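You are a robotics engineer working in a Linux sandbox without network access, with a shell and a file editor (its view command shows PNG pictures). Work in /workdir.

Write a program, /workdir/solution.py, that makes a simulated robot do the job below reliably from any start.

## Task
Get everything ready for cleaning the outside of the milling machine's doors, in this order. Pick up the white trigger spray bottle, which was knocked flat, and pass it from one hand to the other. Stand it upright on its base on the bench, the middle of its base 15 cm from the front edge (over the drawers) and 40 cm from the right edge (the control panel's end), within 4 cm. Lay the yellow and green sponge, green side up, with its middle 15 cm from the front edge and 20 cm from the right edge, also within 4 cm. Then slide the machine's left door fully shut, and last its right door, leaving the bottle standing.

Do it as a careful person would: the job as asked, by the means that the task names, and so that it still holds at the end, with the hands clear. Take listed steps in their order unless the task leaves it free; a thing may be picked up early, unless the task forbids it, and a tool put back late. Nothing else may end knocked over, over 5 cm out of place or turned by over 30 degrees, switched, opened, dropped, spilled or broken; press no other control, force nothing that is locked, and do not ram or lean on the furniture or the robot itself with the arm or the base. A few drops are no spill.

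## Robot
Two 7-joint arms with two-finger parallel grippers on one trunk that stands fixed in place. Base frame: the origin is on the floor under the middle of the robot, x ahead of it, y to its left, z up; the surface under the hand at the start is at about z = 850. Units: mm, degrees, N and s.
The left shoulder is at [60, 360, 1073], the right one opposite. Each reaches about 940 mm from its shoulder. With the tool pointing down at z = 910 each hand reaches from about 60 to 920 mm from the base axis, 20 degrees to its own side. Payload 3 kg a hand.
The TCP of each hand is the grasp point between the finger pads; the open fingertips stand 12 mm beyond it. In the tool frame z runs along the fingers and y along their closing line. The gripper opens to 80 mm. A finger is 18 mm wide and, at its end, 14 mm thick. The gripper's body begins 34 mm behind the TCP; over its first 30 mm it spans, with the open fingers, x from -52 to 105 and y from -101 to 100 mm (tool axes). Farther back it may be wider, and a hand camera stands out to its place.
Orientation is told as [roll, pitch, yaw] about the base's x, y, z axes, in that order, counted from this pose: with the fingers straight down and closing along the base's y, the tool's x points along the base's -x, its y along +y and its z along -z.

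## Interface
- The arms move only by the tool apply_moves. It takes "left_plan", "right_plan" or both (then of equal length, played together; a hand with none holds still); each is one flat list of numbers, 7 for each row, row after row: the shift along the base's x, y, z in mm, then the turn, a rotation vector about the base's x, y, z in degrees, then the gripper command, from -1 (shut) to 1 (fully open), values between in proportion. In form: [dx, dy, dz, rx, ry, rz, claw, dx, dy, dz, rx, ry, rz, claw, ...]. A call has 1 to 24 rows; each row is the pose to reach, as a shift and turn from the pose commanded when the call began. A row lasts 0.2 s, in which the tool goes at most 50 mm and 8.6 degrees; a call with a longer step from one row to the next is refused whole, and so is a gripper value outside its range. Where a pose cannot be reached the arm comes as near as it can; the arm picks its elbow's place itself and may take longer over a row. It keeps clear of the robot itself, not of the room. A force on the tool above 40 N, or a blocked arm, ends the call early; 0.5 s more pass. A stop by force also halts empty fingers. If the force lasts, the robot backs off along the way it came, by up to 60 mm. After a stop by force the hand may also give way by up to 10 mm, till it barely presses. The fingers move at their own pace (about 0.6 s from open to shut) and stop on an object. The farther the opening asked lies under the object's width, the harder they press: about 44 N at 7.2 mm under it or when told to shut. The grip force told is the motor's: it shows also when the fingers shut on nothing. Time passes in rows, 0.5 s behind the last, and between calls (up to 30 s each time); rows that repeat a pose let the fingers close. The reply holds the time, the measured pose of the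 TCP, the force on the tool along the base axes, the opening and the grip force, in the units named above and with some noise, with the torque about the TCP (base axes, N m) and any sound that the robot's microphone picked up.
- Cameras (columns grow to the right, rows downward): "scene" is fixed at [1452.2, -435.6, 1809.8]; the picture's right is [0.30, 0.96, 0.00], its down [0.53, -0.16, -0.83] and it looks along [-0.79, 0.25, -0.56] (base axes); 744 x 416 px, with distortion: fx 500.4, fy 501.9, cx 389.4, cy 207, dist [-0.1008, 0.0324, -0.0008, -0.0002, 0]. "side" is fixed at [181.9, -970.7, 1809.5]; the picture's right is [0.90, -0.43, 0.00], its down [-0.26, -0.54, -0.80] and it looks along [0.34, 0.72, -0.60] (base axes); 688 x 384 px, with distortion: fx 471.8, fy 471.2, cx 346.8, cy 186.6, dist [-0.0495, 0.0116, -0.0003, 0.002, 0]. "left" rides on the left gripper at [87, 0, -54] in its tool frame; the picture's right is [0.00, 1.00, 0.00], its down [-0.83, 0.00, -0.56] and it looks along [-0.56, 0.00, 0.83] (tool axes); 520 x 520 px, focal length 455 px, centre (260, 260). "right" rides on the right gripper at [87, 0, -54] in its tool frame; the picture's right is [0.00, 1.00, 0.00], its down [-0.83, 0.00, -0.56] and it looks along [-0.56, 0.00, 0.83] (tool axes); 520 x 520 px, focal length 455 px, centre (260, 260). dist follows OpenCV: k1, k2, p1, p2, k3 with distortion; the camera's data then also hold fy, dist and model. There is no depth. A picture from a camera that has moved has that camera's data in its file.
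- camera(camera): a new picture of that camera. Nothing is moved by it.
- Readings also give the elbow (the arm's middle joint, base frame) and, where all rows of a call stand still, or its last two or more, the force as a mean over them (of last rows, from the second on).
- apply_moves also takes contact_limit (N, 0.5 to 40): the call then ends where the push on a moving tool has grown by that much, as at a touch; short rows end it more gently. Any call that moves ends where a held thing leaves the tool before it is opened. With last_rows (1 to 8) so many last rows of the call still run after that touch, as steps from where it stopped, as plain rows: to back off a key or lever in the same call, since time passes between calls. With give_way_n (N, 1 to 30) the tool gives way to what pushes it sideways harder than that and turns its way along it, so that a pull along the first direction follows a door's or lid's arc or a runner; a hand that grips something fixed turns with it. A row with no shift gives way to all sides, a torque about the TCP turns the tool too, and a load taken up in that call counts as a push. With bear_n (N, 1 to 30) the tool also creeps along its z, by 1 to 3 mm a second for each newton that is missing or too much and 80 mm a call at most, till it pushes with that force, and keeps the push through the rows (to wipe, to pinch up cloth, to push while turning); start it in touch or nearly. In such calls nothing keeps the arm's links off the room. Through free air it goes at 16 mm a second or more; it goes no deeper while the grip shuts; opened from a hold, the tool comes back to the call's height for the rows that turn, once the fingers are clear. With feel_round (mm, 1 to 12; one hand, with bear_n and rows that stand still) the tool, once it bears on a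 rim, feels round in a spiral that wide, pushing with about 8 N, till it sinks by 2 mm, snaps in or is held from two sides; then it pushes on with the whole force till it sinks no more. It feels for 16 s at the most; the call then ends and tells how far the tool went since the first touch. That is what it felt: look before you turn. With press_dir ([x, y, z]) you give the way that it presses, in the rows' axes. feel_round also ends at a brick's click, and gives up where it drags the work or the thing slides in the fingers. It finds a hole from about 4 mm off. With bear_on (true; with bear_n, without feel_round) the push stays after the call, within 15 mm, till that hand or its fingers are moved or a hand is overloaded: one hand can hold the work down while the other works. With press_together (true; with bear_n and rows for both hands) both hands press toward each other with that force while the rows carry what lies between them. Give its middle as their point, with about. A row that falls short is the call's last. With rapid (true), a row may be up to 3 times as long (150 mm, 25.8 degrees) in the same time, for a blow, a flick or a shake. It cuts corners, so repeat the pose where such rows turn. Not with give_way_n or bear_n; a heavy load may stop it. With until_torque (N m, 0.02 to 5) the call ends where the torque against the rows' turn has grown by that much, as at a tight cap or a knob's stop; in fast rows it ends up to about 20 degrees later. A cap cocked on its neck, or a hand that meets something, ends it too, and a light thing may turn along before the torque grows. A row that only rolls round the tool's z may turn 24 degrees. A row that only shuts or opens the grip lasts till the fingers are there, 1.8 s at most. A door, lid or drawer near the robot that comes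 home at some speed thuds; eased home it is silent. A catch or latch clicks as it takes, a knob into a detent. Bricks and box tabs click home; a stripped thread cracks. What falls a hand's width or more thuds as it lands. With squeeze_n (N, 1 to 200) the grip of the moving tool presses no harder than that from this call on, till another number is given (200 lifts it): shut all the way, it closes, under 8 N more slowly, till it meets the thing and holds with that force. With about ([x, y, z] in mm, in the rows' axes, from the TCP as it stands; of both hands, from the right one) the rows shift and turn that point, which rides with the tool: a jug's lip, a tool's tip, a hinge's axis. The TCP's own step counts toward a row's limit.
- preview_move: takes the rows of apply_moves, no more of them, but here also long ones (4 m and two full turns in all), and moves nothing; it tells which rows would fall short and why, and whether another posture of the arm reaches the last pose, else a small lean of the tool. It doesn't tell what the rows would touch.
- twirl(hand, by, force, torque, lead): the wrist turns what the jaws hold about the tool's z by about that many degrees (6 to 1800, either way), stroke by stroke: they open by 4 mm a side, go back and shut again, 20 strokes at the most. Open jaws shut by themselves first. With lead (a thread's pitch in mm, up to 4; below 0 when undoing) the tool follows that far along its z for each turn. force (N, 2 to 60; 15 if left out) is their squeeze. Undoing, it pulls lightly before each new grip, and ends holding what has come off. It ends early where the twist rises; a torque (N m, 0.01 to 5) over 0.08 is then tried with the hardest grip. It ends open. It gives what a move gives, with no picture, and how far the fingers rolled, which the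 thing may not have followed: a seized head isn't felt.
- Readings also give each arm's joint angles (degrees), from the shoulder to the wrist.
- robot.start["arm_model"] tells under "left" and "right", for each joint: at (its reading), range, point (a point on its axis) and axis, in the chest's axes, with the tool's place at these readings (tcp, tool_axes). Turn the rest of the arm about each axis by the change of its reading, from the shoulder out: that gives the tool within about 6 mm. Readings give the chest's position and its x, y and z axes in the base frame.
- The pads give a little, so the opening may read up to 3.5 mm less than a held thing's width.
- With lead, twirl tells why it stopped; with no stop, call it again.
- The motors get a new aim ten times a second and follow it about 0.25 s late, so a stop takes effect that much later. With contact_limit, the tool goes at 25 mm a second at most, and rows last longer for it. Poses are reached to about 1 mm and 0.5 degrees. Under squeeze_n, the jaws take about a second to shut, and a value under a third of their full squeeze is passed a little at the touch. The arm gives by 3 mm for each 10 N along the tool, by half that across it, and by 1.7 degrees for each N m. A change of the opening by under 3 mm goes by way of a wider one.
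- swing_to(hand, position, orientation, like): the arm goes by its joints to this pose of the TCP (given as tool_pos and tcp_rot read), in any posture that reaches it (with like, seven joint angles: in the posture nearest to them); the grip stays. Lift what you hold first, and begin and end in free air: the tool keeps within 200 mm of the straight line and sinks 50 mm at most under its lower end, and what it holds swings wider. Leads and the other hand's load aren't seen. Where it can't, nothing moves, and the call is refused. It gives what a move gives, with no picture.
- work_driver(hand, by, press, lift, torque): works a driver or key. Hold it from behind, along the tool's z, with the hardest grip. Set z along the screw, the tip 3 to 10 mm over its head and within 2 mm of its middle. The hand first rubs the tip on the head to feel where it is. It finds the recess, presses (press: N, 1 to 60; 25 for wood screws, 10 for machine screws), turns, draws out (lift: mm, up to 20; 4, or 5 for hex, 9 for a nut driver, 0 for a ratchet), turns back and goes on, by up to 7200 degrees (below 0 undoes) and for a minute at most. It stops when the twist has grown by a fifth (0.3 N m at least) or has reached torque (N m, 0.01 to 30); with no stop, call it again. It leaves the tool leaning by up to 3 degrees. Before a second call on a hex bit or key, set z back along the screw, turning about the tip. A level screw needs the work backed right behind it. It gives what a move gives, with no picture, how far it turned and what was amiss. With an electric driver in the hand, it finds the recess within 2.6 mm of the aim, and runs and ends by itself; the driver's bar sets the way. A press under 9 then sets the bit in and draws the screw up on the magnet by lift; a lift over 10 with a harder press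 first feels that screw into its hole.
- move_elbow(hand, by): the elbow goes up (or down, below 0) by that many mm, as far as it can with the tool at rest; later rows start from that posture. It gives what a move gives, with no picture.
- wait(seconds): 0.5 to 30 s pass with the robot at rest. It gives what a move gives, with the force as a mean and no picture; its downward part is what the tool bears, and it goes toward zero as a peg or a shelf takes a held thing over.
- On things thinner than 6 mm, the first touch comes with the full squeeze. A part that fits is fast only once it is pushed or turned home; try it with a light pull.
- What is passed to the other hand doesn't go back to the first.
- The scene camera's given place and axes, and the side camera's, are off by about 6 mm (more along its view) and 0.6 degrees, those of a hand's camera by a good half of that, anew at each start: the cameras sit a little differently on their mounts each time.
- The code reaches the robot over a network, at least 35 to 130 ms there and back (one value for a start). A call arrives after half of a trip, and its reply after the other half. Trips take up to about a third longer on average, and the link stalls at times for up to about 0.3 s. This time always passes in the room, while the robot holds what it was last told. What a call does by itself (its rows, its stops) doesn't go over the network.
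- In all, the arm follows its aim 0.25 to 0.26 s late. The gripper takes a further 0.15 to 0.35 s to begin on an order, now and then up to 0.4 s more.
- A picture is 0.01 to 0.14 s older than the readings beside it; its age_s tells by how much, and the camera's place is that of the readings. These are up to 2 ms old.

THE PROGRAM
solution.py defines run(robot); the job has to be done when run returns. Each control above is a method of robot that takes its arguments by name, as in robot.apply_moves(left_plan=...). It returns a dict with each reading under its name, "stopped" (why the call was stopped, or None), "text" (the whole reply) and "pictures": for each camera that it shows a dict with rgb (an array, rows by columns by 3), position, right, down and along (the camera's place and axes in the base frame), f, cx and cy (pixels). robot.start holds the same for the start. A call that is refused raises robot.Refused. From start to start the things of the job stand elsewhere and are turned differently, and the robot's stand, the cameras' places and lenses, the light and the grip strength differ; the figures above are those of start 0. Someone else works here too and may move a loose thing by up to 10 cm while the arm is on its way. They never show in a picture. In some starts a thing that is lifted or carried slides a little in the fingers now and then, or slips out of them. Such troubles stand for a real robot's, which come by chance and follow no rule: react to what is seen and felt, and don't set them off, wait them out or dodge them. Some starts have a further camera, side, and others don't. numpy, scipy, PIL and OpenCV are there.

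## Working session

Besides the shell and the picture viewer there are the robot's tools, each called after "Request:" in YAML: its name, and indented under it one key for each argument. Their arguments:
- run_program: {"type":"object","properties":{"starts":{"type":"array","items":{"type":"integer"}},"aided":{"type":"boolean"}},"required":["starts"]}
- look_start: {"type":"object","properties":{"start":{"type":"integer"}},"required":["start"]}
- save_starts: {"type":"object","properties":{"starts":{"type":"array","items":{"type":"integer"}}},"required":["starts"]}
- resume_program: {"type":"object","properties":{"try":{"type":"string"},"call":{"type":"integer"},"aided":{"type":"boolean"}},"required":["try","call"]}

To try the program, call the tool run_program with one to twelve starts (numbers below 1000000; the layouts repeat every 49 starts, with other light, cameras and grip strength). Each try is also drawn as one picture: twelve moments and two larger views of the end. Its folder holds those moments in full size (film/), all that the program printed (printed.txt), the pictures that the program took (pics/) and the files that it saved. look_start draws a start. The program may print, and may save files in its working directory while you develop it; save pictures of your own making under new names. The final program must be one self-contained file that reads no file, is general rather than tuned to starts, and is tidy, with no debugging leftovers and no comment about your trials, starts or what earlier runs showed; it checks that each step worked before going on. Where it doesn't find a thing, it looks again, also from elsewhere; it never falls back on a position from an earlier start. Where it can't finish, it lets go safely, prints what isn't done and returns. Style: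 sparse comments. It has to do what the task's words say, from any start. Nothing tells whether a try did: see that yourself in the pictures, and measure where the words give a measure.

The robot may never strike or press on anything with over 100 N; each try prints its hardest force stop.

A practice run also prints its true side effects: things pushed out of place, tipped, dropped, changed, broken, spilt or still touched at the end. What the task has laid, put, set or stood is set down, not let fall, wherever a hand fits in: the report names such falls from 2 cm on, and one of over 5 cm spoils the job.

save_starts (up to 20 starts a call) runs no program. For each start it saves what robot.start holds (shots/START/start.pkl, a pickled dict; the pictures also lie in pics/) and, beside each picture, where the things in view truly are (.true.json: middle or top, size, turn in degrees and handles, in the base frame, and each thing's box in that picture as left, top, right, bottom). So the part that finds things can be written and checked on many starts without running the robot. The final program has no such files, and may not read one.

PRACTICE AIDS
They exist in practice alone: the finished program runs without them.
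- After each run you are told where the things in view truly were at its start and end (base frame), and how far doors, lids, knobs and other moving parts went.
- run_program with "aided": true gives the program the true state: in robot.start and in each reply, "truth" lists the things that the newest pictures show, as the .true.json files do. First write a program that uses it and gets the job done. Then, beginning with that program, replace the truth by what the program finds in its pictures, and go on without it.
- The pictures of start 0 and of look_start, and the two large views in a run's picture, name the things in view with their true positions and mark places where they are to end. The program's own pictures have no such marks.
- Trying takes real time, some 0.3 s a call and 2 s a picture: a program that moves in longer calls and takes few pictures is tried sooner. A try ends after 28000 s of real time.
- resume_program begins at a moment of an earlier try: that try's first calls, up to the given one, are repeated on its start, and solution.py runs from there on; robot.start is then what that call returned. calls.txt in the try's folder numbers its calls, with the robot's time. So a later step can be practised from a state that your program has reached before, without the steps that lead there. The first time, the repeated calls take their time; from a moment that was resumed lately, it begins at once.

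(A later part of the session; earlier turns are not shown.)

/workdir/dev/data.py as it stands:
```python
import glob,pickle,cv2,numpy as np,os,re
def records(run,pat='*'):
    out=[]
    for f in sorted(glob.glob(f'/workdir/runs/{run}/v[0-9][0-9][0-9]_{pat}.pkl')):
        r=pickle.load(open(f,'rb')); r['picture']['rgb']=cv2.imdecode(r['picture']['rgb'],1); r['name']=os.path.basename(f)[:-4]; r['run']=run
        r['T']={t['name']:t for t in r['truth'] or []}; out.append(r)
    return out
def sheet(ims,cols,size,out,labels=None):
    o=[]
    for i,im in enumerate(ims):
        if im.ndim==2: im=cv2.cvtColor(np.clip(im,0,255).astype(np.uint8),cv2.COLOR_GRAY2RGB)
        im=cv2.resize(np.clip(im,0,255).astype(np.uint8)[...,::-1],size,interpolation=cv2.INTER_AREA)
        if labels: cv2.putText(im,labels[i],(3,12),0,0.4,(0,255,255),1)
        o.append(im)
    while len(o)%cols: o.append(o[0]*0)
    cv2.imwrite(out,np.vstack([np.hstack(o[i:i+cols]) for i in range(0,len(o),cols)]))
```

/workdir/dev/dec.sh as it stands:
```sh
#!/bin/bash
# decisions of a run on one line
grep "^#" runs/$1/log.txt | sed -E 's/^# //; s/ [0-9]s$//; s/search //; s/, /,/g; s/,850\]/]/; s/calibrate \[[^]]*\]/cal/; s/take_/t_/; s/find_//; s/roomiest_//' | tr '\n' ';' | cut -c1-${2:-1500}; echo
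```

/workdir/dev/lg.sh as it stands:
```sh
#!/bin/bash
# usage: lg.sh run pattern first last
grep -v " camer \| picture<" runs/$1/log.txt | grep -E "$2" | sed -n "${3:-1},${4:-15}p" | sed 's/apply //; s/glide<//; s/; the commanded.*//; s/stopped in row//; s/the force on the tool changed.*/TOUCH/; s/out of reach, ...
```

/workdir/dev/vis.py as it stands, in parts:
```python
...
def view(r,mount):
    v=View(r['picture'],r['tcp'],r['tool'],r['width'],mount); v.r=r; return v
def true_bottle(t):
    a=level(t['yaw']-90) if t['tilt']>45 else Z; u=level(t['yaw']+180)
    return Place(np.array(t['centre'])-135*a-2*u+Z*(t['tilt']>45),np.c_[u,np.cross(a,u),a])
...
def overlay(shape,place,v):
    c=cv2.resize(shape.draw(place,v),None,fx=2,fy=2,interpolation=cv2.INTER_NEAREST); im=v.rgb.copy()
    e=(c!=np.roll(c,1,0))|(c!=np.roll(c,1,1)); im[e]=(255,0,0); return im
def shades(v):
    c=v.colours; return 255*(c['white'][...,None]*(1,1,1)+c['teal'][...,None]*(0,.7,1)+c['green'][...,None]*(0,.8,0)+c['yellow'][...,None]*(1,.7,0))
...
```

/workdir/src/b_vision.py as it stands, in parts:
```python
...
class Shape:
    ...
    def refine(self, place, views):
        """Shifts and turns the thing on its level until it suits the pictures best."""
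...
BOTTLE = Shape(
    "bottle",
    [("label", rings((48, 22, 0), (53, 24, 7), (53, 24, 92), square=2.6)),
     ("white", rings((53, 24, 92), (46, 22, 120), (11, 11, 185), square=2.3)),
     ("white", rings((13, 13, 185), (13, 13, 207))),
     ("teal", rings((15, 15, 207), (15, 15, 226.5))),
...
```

Request:
run_program:
  starts: [8,10,4,5,6]
  aided: true

```text
start 8: the program ran to its end; ended at 311 s after 193 calls; force stops 0; side effects: none; picture: runs/017_start8/film.png
truly, at the start (base frame, mm): spray bottle middle [413.0, 311.0, 877.0], turned -51.0 degrees; loading bench top [535.0, 75.0, 850.0], turned -90.0 degrees; sponge middle [592.0, -34.0, 866.0]; left sliding door middle [969.0, 491.0, 1372.0], slid to 353.0 (shut 0.0, open 353.0); right sliding door middle [969.0, -626.0, 1372.0], slid to 353.0 (shut 0.0, open 353.0)
truly, at the end (base frame, mm): spray bottle middle [377.0, -150.0, 985.0], turned -179.0 degrees; loading bench top [535.0, 75.0, 850.0], turned -90.0 degrees; sponge middle [402.0, -457.0, 866.0]; left sliding door middle [969.0, 491.0, 1372.0], slid to 353.0 (shut 0.0, open 353.0); right sliding door middle [969.0, -626.0, 1372.0], slid to 353.0 (shut 0.0, open 353.0); spray bottle trigger middle [414.0, -149.0, 1075.0], turned to -0.0 degrees (shut 0.0, open 20.0); scrap tin middle [560.0, 610.0, 880.0], turned -90.0 degrees
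truly, parts that move: left sliding door slides from 0 (shut) to 353 (open) mm: 353 at the start, 353 to 353 on the way, 353 at the end; right sliding door slides from 0 (shut) to 353 (open) mm: 353 at the start, 353 to 353 on the way, 353 at the end; chuck lever turns from 0 (shut) to 100 (open) degrees: 90.2 at the start, 90.2 to 90.2 on the way, 90.2 at the end; right chuck jaw slides from 0 (shut) to 10 (open) mm: 7.9 at the start, 7.9 to 7.9 on the way, 7.9 at the end; left chuck jaw slides from 0 (shut) to 10 (open) mm: 7.9 at the start, 7.9 to 7.9 on the way, 7.9 at the end; rear chuck jaw slides from 0 (shut) to 10 (open) mm: 7.9 at the start, 7.9 to 7.9 on the way, 7.9 at the end; spray bottle trigger turns from 0 (shut) to 20 (open) degrees: -0 at the start, -0 to -0 on the way, -0 at the end; air valve lever turns from 0 (shut) to 90 (open) degrees: 90 at the start, 90 to 90 on the way, 90 at the end
solution.py:816: UserWarning: Gimbal lock detected. Setting third angle to zero since it is not possible to uniquely determine all angles.
  self.travel(taker, backed(grasp, 85))

start 10: the program ran to its end; ended at 438 s after 259 calls; force stops 0; side effects: none; picture: runs/017_start10/film.png
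truly, at the start (base frame, mm): spray bottle middle [413.0, 361.0, 877.0], turned -51.0 degrees; loading bench top [535.0, 125.0, 850.0], turned -90.0 degrees; sponge middle [449.0, 185.0, 866.0]; left sliding door middle [969.0, 541.0, 1372.0], slid to 353.0 (shut 0.0, open 353.0); right sliding door middle [969.0, -577.0, 1372.0], slid to 353.0 (shut 0.0, open 353.0)
truly, at the end (base frame, mm): spray bottle middle [425.0, 76.0, 879.0], turned 156.0 degrees; loading bench top [535.0, 125.0, 850.0], turned -90.0 degrees; sponge middle [400.0, -408.0, 866.0]; left sliding door middle [969.0, 541.0, 1372.0], slid to 353.0 (shut 0.0, open 353.0); right sliding door middle [969.0, -577.0, 1372.0], slid to 353.0 (shut 0.0, open 353.0); left chuck jaw middle [618.0, 398.0, 911.0], slid to 7.9 (shut 0.0, open 10.0)
truly, parts that move: left sliding door slides from 0 (shut) to 353 (open) mm: 353 at the start, 353 to 353 on the way, 353 at the end; right sliding door slides from 0 (shut) to 353 (open) mm: 353 at the start, 353 to 353 on the way, 353 at the end; chuck lever turns from 0 (shut) to 100 (open) degrees: 90.2 at the start, 90.2 to 90.2 on the way, 90.2 at the end; right chuck jaw slides from 0 (shut) to 10 (open) mm: 7.9 at the start, 7.9 to 7.9 on the way, 7.9 at the end; rear chuck jaw slides from 0 (shut) to 10 (open) mm: 7.9 at the start, 7.9 to 7.9 on the way, 7.9 at the end; left chuck jaw slides from 0 (shut) to 10 (open) mm: 7.9 at the start, 7.9 to 7.9 on the way, 7.9 at the end; spray bottle trigger turns from 0 (shut) to 20 (open) degrees: -0 at the start, -0 to -0 on the way, -0 at the end; vise switch turns from 0 (shut) to 90 (open) degrees: 0 at the start, 0 to 0 on the way, 0 at the end
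Stopped: the bottle could not be stood in its place. Not done: pass the bottle and stand it up; lay the sponge; shut the left door; shut the right door; check the bottle and the sponge.

start 4: the program ran to its end; ended at 264 s after 163 calls; force stops 1, the hardest at 45 N; side effects: none; picture: runs/017_start4/film.png
truly, at the start (base frame, mm): spray bottle middle [413.0, 311.0, 877.0], turned -51.0 degrees; loading bench top [535.0, 75.0, 850.0], turned -90.0 degrees; sponge middle [481.0, -22.0, 866.0]; left sliding door middle [969.0, 491.0, 1372.0], slid to 353.0 (shut 0.0, open 353.0); right sliding door middle [969.0, -626.0, 1372.0], slid to 353.0 (shut 0.0, open 353.0)
truly, at the end (base frame, mm): spray bottle middle [382.0, -144.0, 985.0], turned -178.0 degrees; loading bench top [535.0, 75.0, 850.0], turned -90.0 degrees; sponge middle [401.0, -456.0, 866.0]; left sliding door middle [969.0, 491.0, 1372.0], slid to 353.0 (shut 0.0, open 353.0); right sliding door middle [969.0, -626.0, 1372.0], slid to 353.0 (shut 0.0, open 353.0); spray bottle trigger middle [419.0, -143.0, 1075.0], turned to -0.0 degrees (shut 0.0, open 20.0); scrap tin middle [560.0, 610.0, 880.0], turned -90.0 degrees
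truly, parts that move: left sliding door slides from 0 (shut) to 353 (open) mm: 353 at the start, 353 to 353 on the way, 353 at the end; right sliding door slides from 0 (shut) to 353 (open) mm: 353 at the start, 353 to 353 on the way, 353 at the end; chuck lever turns from 0 (shut) to 100 (open) degrees: 90.2 at the start, 90.2 to 90.2 on the way, 90.2 at the end; right chuck jaw slides from 0 (shut) to 10 (open) mm: 7.9 at the start, 7.9 to 7.9 on the way, 7.9 at the end; left chuck jaw slides from 0 (shut) to 10 (open) mm: 7.9 at the start, 7.9 to 7.9 on the way, 7.9 at the end; rear chuck jaw slides from 0 (shut) to 10 (open) mm: 7.9 at the start, 7.9 to 7.9 on the way, 7.9 at the end; spray bottle trigger turns from 0 (shut) to 20 (open) degrees: -0 at the start, -0 to -0 on the way, -0 at the end; air valve lever turns from 0 (shut) to 90 (open) degrees: 90 at the start, 90 to 90 on the way, 90 at the end

start 5: the program ran to its end; ended at 224 s after 140 calls; force stops 0; side effects: none; picture: runs/017_start5/film.png
truly, at the start (base frame, mm): spray bottle middle [413.0, 411.0, 877.0], turned -51.0 degrees; loading bench top [535.0, 175.0, 850.0], turned -90.0 degrees; sponge middle [464.0, 74.0, 866.0]; left sliding door middle [969.0, 591.0, 1372.0], slid to 353.0 (shut 0.0, open 353.0); right sliding door middle [969.0, -527.0, 1372.0], slid to 353.0 (shut 0.0, open 353.0)
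truly, at the end (base frame, mm): spray bottle middle [379.0, -50.0, 985.0], turned 180.0 degrees; loading bench top [535.0, 175.0, 850.0], turned -90.0 degrees; sponge middle [402.0, -359.0, 866.0]; left sliding door middle [969.0, 591.0, 1372.0], slid to 353.0 (shut 0.0, open 353.0); right sliding door middle [969.0, -527.0, 1372.0], slid to 353.0 (shut 0.0, open 353.0); left chuck jaw middle [618.0, 448.0, 911.0], slid to 7.9 (shut 0.0, open 10.0); chuck lever middle [539.0, 351.0, 896.0], turned to 90.2 degrees (shut 0.0, open 100.0); round aluminium slug middle [640.0, 410.0, 917.0], turned -87.0 degrees
truly, parts that move: left sliding door slides from 0 (shut) to 353 (open) mm: 353 at the start, 353 to 353 on the way, 353 at the end; right sliding door slides from 0 (shut) to 353 (open) mm: 353 at the start, 353 to 353 on the way, 353 at the end; chuck lever turns from 0 (shut) to 100 (open) degrees: 90.2 at the start, 90.2 to 90.2 on the way, 90.2 at the end; right chuck jaw slides from 0 (shut) to 10 (open) mm: 7.9 at the start, 7.9 to 7.9 on the way, 7.9 at the end; rear chuck jaw slides from 0 (shut) to 10 (open) mm: 7.9 at the start, 7.9 to 7.9 on the way, 7.9 at the end; left chuck jaw slides from 0 (shut) to 10 (open) mm: 7.9 at the start, 7.9 to 7.9 on the way, 7.9 at the end; spray bottle trigger turns from 0 (shut) to 20 (open) degrees: -0 at the start, -0 to -0 on the way, -0 at the end; vise switch turns from 0 (shut) to 90 (open) degrees: 0 at the start, 0 to 0 on the way, 0 at the end

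start 6: the program ran to its end; ended at 254 s after 156 calls; force stops 0; side effects: none; picture: runs/017_start6/film.png
truly, at the start (base frame, mm): spray bottle middle [413.0, 361.0, 877.0], turned -51.0 degrees; loading bench top [535.0, 125.0, 850.0], turned -90.0 degrees; sponge middle [520.0, 53.0, 866.0]; left sliding door middle [969.0, 541.0, 1372.0], slid to 353.0 (shut 0.0, open 353.0); right sliding door middle [969.0, -577.0, 1372.0], slid to 353.0 (shut 0.0, open 353.0)
truly, at the end (base frame, mm): spray bottle middle [380.0, -91.0, 985.0], turned 176.0 degrees; loading bench top [535.0, 125.0, 850.0], turned -90.0 degrees; sponge middle [401.0, -408.0, 866.0]; left sliding door middle [969.0, 541.0, 1372.0], slid to 353.0 (shut 0.0, open 353.0); right sliding door middle [969.0, -577.0, 1372.0], slid to 353.0 (shut 0.0, open 353.0)
truly, parts that move: left sliding door slides from 0 (shut) to 353 (open) mm: 353 at the start, 353 to 353 on the way, 353 at the end; right sliding door slides from 0 (shut) to 353 (open) mm: 353 at the start, 353 to 353 on the way, 353 at the end; chuck lever turns from 0 (shut) to 100 (open) degrees: 90.2 at the start, 90.2 to 90.2 on the way, 90.2 at the end; right chuck jaw slides from 0 (shut) to 10 (open) mm: 7.9 at the start, 7.9 to 7.9 on the way, 7.9 at the end; rear chuck jaw slides from 0 (shut) to 10 (open) mm: 7.9 at the start, 7.9 to 7.9 on the way, 7.9 at the end; left chuck jaw slides from 0 (shut) to 10 (open) mm: 7.9 at the start, 7.9 to 7.9 on the way, 7.9 at the end; spray bottle trigger turns from 0 (shut) to 20 (open) degrees: -0 at the start, -0 to -0 on the way, -0 at the end; air valve lever turns from 0 (shut) to 90 (open) degrees: 90 at the start, 90 to 90 on the way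, 90 at the end
```

```bash
cd /workdir && cat > dev/st.sh <<'E'
#!/bin/bash
for r in runs/$1_start*; do r=${r#runs/}; echo "== $r"; dev/dec.sh $r 4000 | sed 's/.*staged/staged/' | cut -c1-${2:-420}; grep -E "left the tool|passed its limit|thud|at its end" runs/$r/log.txt | sed -E 's/q \[[^]]*\]//; s/apply //; s/glide<//; s/, /,/g; s/stopped in row//; s/S \[[^]]*\]//; s/353.0//g' | cut -c1-160 | head -3; done
E
chmod +x dev/st.sh; dev/st.sh 017
```

```text
== 017_start10
staged lie -290 False;125 bottle [365,-49,877] x-24 z66;125 plan_lift right [376.0,-48.0,1082.0,90.0,90.0] 0;134 t_bottle False;148 bottle [366,-49,877] x-24 z66;148 plan_lift right [376.0,-48.0,1082.0,90.0,90.0] 0;154 t_bottle False;166 bottle [366,-49,877] x-24 z66;166 plan_lift right [376.0,-48.0,1082.0,90.0,90.0] 0;172 t_bottle False;184 bottle [366,-48,877] x-23 z67;184 plan_lift right [376.0,-48.0,1082.0,90.0,9

== 017_start4
staged lie -40 True;128 bottle [313,-59,877] x-135 z-45;128 plan_lift right [376.0,-148.0,1082.0,90.0,90.0] 120;136 t_bottle True;160 bottle [379,-144] x1 up;

115 180.4 _staged<stand_bottle<run l [503,-252,916] F [-1,1,0] w 29.2 27  B [455,-213,907] 47.0 78     5 (left hand): the force on the tool passed its limit at 
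== 017_start5
staged stand -25 True;116 bottle [359,41] x163 up;116 plan_lift right [378.0,-50.0,1144.0,0.0,0.0] 0;123 t_bottle True;135 bottle [378,-51] x-0 up;

== 017_start6
staged lie -270 True;126 bottle [370,-79,877] x-4 z86;126 plan_lift right [376.0,-98.0,1082.0,90.0,90.0] 0;133 t_bottle True;153 bottle [377,-92] x-3 up;

== 017_start8
staged stand -40 False;118 bottle [370,-34] x141 up;118 plan_lift left [372.9,-98.7,1144.0,0.5,0.0] 0;125 t_bottle True;141 pass_bottle False;150 bottle [374,-97] x-180 up;150 plan_lift left [372.9,-98.7,1144.0,0.5,0.0] 0;157 t_bottle True;173 pass_bottle True;190 bottle [373,-150] x1 up;
```

```bash
cd /workdir; grep "^%" runs/017_start10/log.txt | sed -n '/ 134 /p;/ 154 /p' | head -3; dev/lg.sh 017_start8 "^1(2[5-9]|3[0-9]|4[01]|6[4-9]|7[0-3]) " 1 40 200 | sed -E 's/<move_bottle//; s/<stand_bottle//; s/<run//; s/S \[[^]]*\]//; s/353.0//g'; cd dev; cat > s1.py <<'E'
from vis import *
ims=[]
for run,pat in(('017_start10','right_take_bottle'),('017_start6','right_take_bottle'),('017_start8','pass')):
    r=records(run,'*'+pat+'*')[0]; v=view(r,r['mount'])
    t=true_bottle(r['T']['spray bottle']); p=BOTTLE.refine(t,[v]); print(r['T']['spray bottle'])
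    ims+=[overlay(BOTTLE,p,v),shades(v)]
sheet(ims,6,(320,320),'m1.png')
E
python3 s1.py
```

```text
125 192.5 grip<take_bottle l [369,-31,1104] F [0,0,0] w 24.0 20 q [60,-10,-8,125,-2,65,17] B [368,-30,985] -36.0 0    
126 193.7 move_bottle l [370,-33,1143] F [1,0,-8] w 24.0 20 q [64,-11,-11,120,-2,71,17] B [368,-31,1024] -36.0 0    
127 195.8 move_bottle l [372,-96,1145] F [0,0,-7] w 24.0 21 q [62,-2,-7,109,0,72,56] B [371,-96,1026] 0.0 0    
128 196.9 wait pass_bottle r [401,-519,1280] F [0,0,0] w 79.9 0 q [-32,-31,5,118,2,93,-3] B [371,-96,1026] 0.0 0    
129 199.1 set_opening<pass_bottle r [401,-519,1280] F [0,0,1] w 48.1 0 q [-32,-31,5,118,2,93,-3] B [371,-96,1026] 0.0 0    
130 199.9 travel<pass_bottle r [401,-519,1280] F [-1,1,0] w 48.1 0 q [-32,-31,5,118,2,93,-3] B [371,-96,1026] 0.0 0    
131 203.2 swing travel<pass_bottle r [374,-182,1250] F [0,0,0] w 48.1 0 q [39,-53,-33,157,71,65,-109] B [371,-96,1026] 0.0 0    
132 204.5 travel<pass_bottle r [374,-182,1081] F [0,0,-1] w 48.1 0 q [46,-35,-50,164,73,69,-137] B [371,-96,1026] 0.0 0    
135 206.4 pass_bottle r [373,-166,1084] F [0,1,0] w 48.1 0 q [48,-36,-48,165,76,67,-137] B [371,-96,1026] 0.0 0    
136 208.1 feel<pass_bottle r [371,-136,1084] F [0,0,-1] w 48.1 0 q [52,-35,-46,164,82,64,-140] B [371,-96,1026] 0.0 0    
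137 210.1 feel<pass_bottle r [371,-113,1082] F [-1,-1,0] w 48.1 0 q [56,-32,-45,163,88,64,-142] B [371,-93,1025] 0.0 1     4 (right hand): TOUCH
138 211.8 set_opening<withdraw<pass_bottle r [372,-113,1082] F [-1,-1,0] w 51.9 0 q [56,-32,-45,163,88,64,-142] B [371,-93,1025] 0.0 1    
139 213.5 withdraw<pass_bottle r [371,-222,1081] F [0,0,1] w 51.9 0 q [40,-36,-54,164,65,74,-135] B [371,-93,1026] 0.0 1    
140 215.5 rest<pass_bottle r [374,-373,1183] F [0,-1,0] w 51.9 0 q [15,-46,-33,143,22,85,-101] B [371,-93,1026] 0.0 1    
141 220.1 travel<rest<pass_bottle r [400,-521,1281] F [0,0,-1] w 51.9 0 q [-31,-31,4,118,2,93,-3] B [371,-93,1026] 0.0 1    
164 266.2 swing travel<pass_bottle r [373,-184,1250] F [0,0,1] w 48.3 0 q [39,-53,-33,157,71,66,-109] B [373,-98,1025] -179.0 0    
165 267.5 travel<pass_bottle r [373,-184,1082] F [0,0,0] w 48.3 0 q [46,-36,-51,164,72,69,-136] B [373,-98,1025] -179.0 0    
168 269.5 pass_bottle r [372,-169,1082] F [0,0,-1] w 48.3 0 q [48,-36,-49,165,75,67,-138] B [373,-99,1025] -179.0 0    
169 271.3 feel<pass_bottle r [373,-140,1082] F [0,0,0] w 48.3 0 q [52,-34,-47,164,82,65,-140] B [373,-99,1025] -179.0 0    
170 273.4 feel<pass_bottle r [372,-98,1082] F [-1,-1,-1] w 47.9 0 q [58,-30,-44,162,91,64,-143] B [373,-98,1026] -179.0 0    
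171 275.4 grip<pass_bottle r [372,-98,1081] F [-2,1,0] w 30.2 20 q [58,-30,-44,163,91,64,-144] B [375,-98,1025] -179.0 1    
172 277.3 set_opening<withdraw<pass_bottle l [373,-99,1145] F [0,1,0] w 51.8 0 q [68,-1,-13,109,0,72,57] B [375,-99,1024] -179.0 0    
173 279.1 withdraw<pass_bottle l [372,-99,1255] F [0,0,-1] w 51.8 0 q [67,0,-11,92,0,89,57] B [375,-99,1024] -179.0 0    
{'name': 'spray bottle', 'centre': [421.0, 74.0, 879.0], 'size': [111.0, 58.0, 270.0], 'yaw': 157.0, 'tilt': 91, 'foot_top_z': [841.0, 917.0]}
{'name': 'spray bottle', 'centre': [381.0, 55.0, 878.0], 'size': [111.0, 58.0, 270.0], 'yaw': 176.0, 'tilt': 91, 'foot_top_z': [845.0, 910.0]}
{'name': 'spray bottle', 'centre': [371.0, -96.0, 1026.0], 'size': [111.0, 58.0, 270.0], 'yaw': 0.0, 'tilt': 0, 'foot_top_z': [891.0, 1161.0]}
```

View /workdir/dev/m1.png

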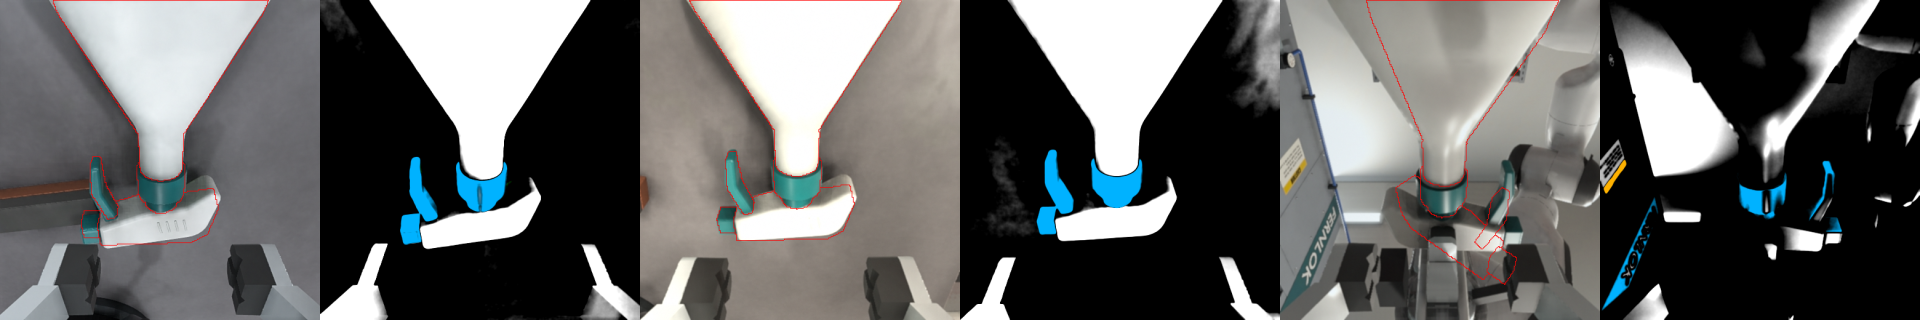

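```bash
cd /workdir; ls; wc -l src/*; cat src/a_core.py src/c_hand.py
```

```text
dev
pics
runs
shots
solution.py
src
start0
  160 src/a_core.py
  291 src/b_vision.py
  122 src/c_hand.py
  375 src/d_job.py
  948 total
"""Stand the spray bottle, lay the sponge beside it and shut the mill's doors.

A hand's pose is (x, y, z, heading, pitch): its fingers point `pitch` degrees up from straight
down, toward `heading`, and close along a level line. Units are mm, degrees and N.
"""
from collections import namedtuple
from functools import cached_property
from itertools import combinations, product

import cv2
import numpy as np
from scipy.optimize import least_squares, minimize
from scipy.spatial.transform import Rotation

X, Y, Z = np.eye(3)
DOWN = np.diag([-1.0, 1.0, -1.0])
BENCH_Z = 850.0
CAMERA_AT = np.array([87.0, 0.0, -54.0])
CAMERA_TILT = 34.0

# Fingers, body, bracket and camera of a gripper, as boxes in its tool frame.
HAND_BOXES = np.array([[[-9, -54, -34], [9, 54, 12]], [[-31, -101, -100], [31, 101, -34]],
                       [[-52, -18, -100], [0, 18, -34]], [[0, -25, -110], [105, 25, -36]]], float)


class Failed(Exception):
    pass


def turn(axis, degrees):
    x, y, z = axis
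    cross, angle = np.array([[0, -z, y], [z, 0, -x], [-y, x, 0]]), np.radians(degrees)
    return np.eye(3) + np.sin(angle) * cross + (1 - np.cos(angle)) * cross @ cross


def level(heading):
    return turn(Z, heading)[:, 0]


def bearing(v):
    return np.degrees(np.arctan2(v[1], v[0]))


def wrap(degrees):
    return (degrees + 180) % 360 - 180


def length(v):
    return np.linalg.norm(v, axis=-1)


def pose(point, heading, pitch):
    return np.array([*point, heading, pitch], float)


def axes(p):
    return turn(Z, p[3]) @ turn(Y, -p[4]) @ DOWN


def shifted(p, by):
    return p + np.r_[by, 0, 0]


def backed(p, distance):
    return shifted(p, -distance * axes(p)[:, 2])


def viewpoint(target, distance, heading, tilt):
    """The pose from which the hand's camera, `tilt` from straight down, sees the target."""
    p = pose(target, heading, tilt - CAMERA_TILT)
    return shifted(p, -distance * axes(pose(target, heading, tilt))[:, 2] - axes(p) @ CAMERA_AT)


def subdivide(path, step, swing):
    rows = []
    for a, b in zip(path, path[1:]):
        n = max(length(b[:3] - a[:3]) / step, length(b[3:] - a[3:]) / swing, 1)
        rows += list(np.linspace(a, b, int(np.ceil(n)) + 1)[1:])
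    return rows


class Arm:
    """Foresees an arm's postures and how near they come to things."""

    def __init__(self, start, side):
        model, chest = start["arm_model"][side], np.array(start["chest position"])
        self.zero = np.array(model["at"])
        self.axes = np.array(model["axis"]) / length(np.array(model["axis"]))[:, None]
        self.points = np.array(model["point"]) + chest
        self.tcp, self.tool = np.array(model["tcp"]) + chest, np.array(model["tool_axes"]).T
        self.low, self.high = np.array(model["range"], float).T
        self.shoulder = self.points[0]

    def forward(self, q):
        rot, shift, points, directions = np.eye(3), np.zeros(3), [], []
        for point, axis, angle in zip(self.points, self.axes, q - self.zero):
            points.append(rot @ point + shift)
            directions.append(rot @ axis)
            step = turn(directions[-1], angle)
            rot, shift = step @ rot, step @ (shift - points[-1]) + points[-1]
        return rot @ self.tcp + shift, rot @ self.tool, np.array(points), np.array(directions)

    def elbow(self, q):
        return self.forward(q)[2][3]

    def solve(self, p, q):
        want = axes(p)
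        for _ in range(25):
            tcp, tool, points, directions = self.forward(q)
            error = np.r_[p[:3] - tcp, 100 * np.cross(tool.T, want.T).sum(0)]
            if length(error) < 0.5:
                break
            jacobian = np.vstack([np.cross(directions, tcp - points).T, 200 * directions.T])
            free = np.clip(np.minimum(q - self.low, self.high - q) / 12, 0.02, 1)
            step = np.linalg.solve(jacobian * free @ jacobian.T + 100 * np.eye(6), error)
            step = np.degrees(free * (jacobian.T @ step))
            q = np.clip(q + step * 15 / max(15, np.abs(step).max()), self.low, self.high)
        return q, length(error)

    def plain(self, p):
        """The posture for a pose with the elbow on top and the wrist untwisted."""
        toward = bearing(p[:3] - self.shoulder)
        q = np.array([toward * np.sign(self.axes[0][2]), 0, 0, 100, 0, 100, 0])
        tcp, tool = self.forward(q)[:2]
        q[6] = (toward - p[3]) * np.sign(self.axes[0][2])
        for row in subdivide([pose(tcp, p[3], 0), p], 80, 20):
            q = self.solve(row, q)[0]
        return q

    def gap(self, q, cloud):
        tcp, tool, points, directions = self.forward(q)
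        shoulder, elbow, wrist, flange = points[[0, 3, 5, 6]]
        over_flange = flange - 107 * tool[:, 2]
        links = [(shoulder, points[2], 68), (elbow - 55 * directions[3], elbow + 55 * directions[3], 62),
                 (wrist - 384 * np.sign((wrist - elbow) @ directions[4]) * directions[4], wrist, 66),
                 (wrist - 70 * directions[5], wrist + 70 * directions[5], 58), (wrist, over_flange, 58),
                 (over_flange - 25 * tool[:, 2], flange - 40 * tool[:, 2], 58)]
        gaps = []
        for a, b, radius in links:
            share = np.clip((cloud - a) @ (b - a) / ((b - a) @ (b - a)), 0, 1)
            gaps.append(length(cloud - a - share[:, None] * (b - a)).min() - radius)
        local = (cloud - tcp) @ tool
        for low, high in HAND_BOXES:
            outside = np.maximum(low - local, local - high)
            gaps.append((length(np.maximum(outside, 0)) + np.minimum(outside.max(1), 0)).min())
        return min(gaps)

    def rate(self, path, q, cloud=None):
        """The least room along a path, in mm to the cloud or twice the degrees to a joint's end."""
        room = np.inf
        for row in subdivide(path, 45, 15):
            q, error = self.solve(row, q)
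            room = min(room, 6 + 2 * np.minimum(q - self.low, self.high - q).min() if error < 3 else -error)
            if cloud is not None:
                room = min(room, self.gap(q, cloud))
            if room < -20:
                break
        return room, q


class Link:
    """The robot and its latest readings."""

    def __init__(self, robot):
        self.robot, self.state, self.heard = robot, robot.start, ""

    def call(self, name, **arguments):
        self.state = {**self.state, **getattr(self.robot, name)(**arguments)}
        self.heard += "".join(line for line in self.state["text"].splitlines() if "heard" in line)
        return self.state


class Hand:
    def __init__(self, link, side):
        self.link, self.side, self.arm = link, side, Arm(link.state, side)
        self.outward = 1 if side == "left" else -1
        self.opening, self.heading, self.mount = 80.0, 0.0, np.zeros(6)

    def read(self, name):
        return np.array(self.link.state[f"{self.side}_{name}"], float)

    def tool(self):
        return Rotation.from_euler("xyz", self.read("tcp_rot"), degrees=True).as_matrix() @ DOWN

    def here(self):
        tool = self.tool()
        self.heading += wrap(bearing(tool[:, 1]) - 90 - self.heading)
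        pitch = np.degrees(np.arctan2(tool[:, 2] @ level(self.heading), -tool[2, 2]))
        return pose(self.read("tool_pos"), self.heading, pitch)

    def azimuth(self, point):
        return bearing(point[:3] - self.arm.shoulder)

    def within_turn(self, heading, point):
        """The same heading, counted from the middle of the wrist's range at that point."""
        middle = self.azimuth(point) - 45 * self.outward
        return middle + wrap(heading - middle)

    def along(self, heading, point):
        """That heading or its opposite, whichever suits the wrist better."""
        return min((self.within_turn(h, point) for h in (heading, heading + 180)),
                   key=lambda h: abs(h - self.azimuth(point) + 45 * self.outward))

    def holds(self):
        return self.read("width") > 17 and self.read("grip_force") > 2

    def send(self, rows, **options):
        plan = [float(v) for row in rows for v in (*row, self.opening / 40 - 1)]
        return self.link.call("apply_moves", **{f"{self.side}_plan": plan}, **options)

    def set_opening(self, opening):
        if opening != self.opening:
            self.opening = opening
            self.send([np.zeros(6)] * 5, squeeze_n=200)

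    def grip(self, force):
        self.opening = 0
        self.send([np.zeros(6)] * 5, squeeze_n=force)

    def glide(self, *path, step=45, swing=7, **options):
        """Moves through the poses and tells whether it got there without a stop."""
        todo = subdivide([self.here(), *path], step, swing)
        while todo:
            part, todo = todo[:20], todo[20:]
            point, tool = self.read("tool_pos"), self.tool()
            rows = [np.r_[p[:3] - point, Rotation.from_matrix(axes(p) @ tool.T).as_rotvec(degrees=True)]
                    for p in part]
            reply = self.send(subdivide([np.zeros(6), *rows], 49, 8.4)[:24], **options)
            stopped = reply["stopped"] or "out of reach" in reply["text"]
            self.heading = part[0 if stopped else -1][3]
            if stopped:
                return False
        return True

    def feel(self, p, force):
        """Moves gently to a pose, in two parts so that the second makes up for the arm's give."""
        distance = length(p[:3] - self.here()[:3])
        near = p + (self.here() - p) * min(40 / max(distance, 1), 1)
        return all(self.glide(goal, step=10, contact_limit=force) for goal in (near, p))

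    def lower(self, depth, force):
        self.glide(shifted(self.here(), -depth * Z), step=3, contact_limit=force)

    def withdraw(self, opening, distance=110):
        self.set_opening(opening)
        self.glide(backed(self.here(), distance), step=20)

    def rate(self, path, cloud=None):
        return self.arm.rate(path, self.arm.plain(path[0]), cloud)[0]

    def lifted(self, p, height):
        rise = max(height - p[2], 0)
        spare = 700 - length((p[:3] - self.arm.shoulder)[:2])
        return shifted(p, rise * Z + np.clip(spare, -rise / 3, 0) * level(self.azimuth(p)))

    def travel(self, p, cloud=None):
        """Goes to a pose through free air and arrives in the plain posture."""
        start, posture = self.here(), self.arm.plain(p)
        for height in (BENCH_Z + 130, BENCH_Z + 280, BENCH_Z + 400):
            ends = [self.lifted(end, height) for end in (start, p)]
            room, q = self.arm.rate([start, *ends, p], self.read("joint angles"), cloud)
            if room > 15 and length(self.arm.elbow(q) - self.arm.elbow(posture)) < 80 and abs(q[4] - posture[4]) < 60:
                self.glide(*ends, p)
                break
        else:
            self.glide(ends[0])
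            angles = Rotation.from_matrix(axes(p) @ DOWN).as_euler("xyz", degrees=True)
            try:
                self.link.call("swing_to", hand=self.side, position=ends[1][:3].tolist(),
                               orientation=angles.tolist(), like=self.arm.plain(ends[1]).tolist())
                self.heading = p[3]
            except self.link.robot.Refused:
                self.glide(ends[1])
            self.glide(p)
        return length(self.here()[:3] - p[:3]) < 15

    def picture(self):
        self.send([np.zeros(6)])
        picture = self.link.call("camera", camera=self.side)["pictures"][self.side]
        return View(picture, self.read("tool_pos"), self.tool(), self.read("width"), self.mount)
```

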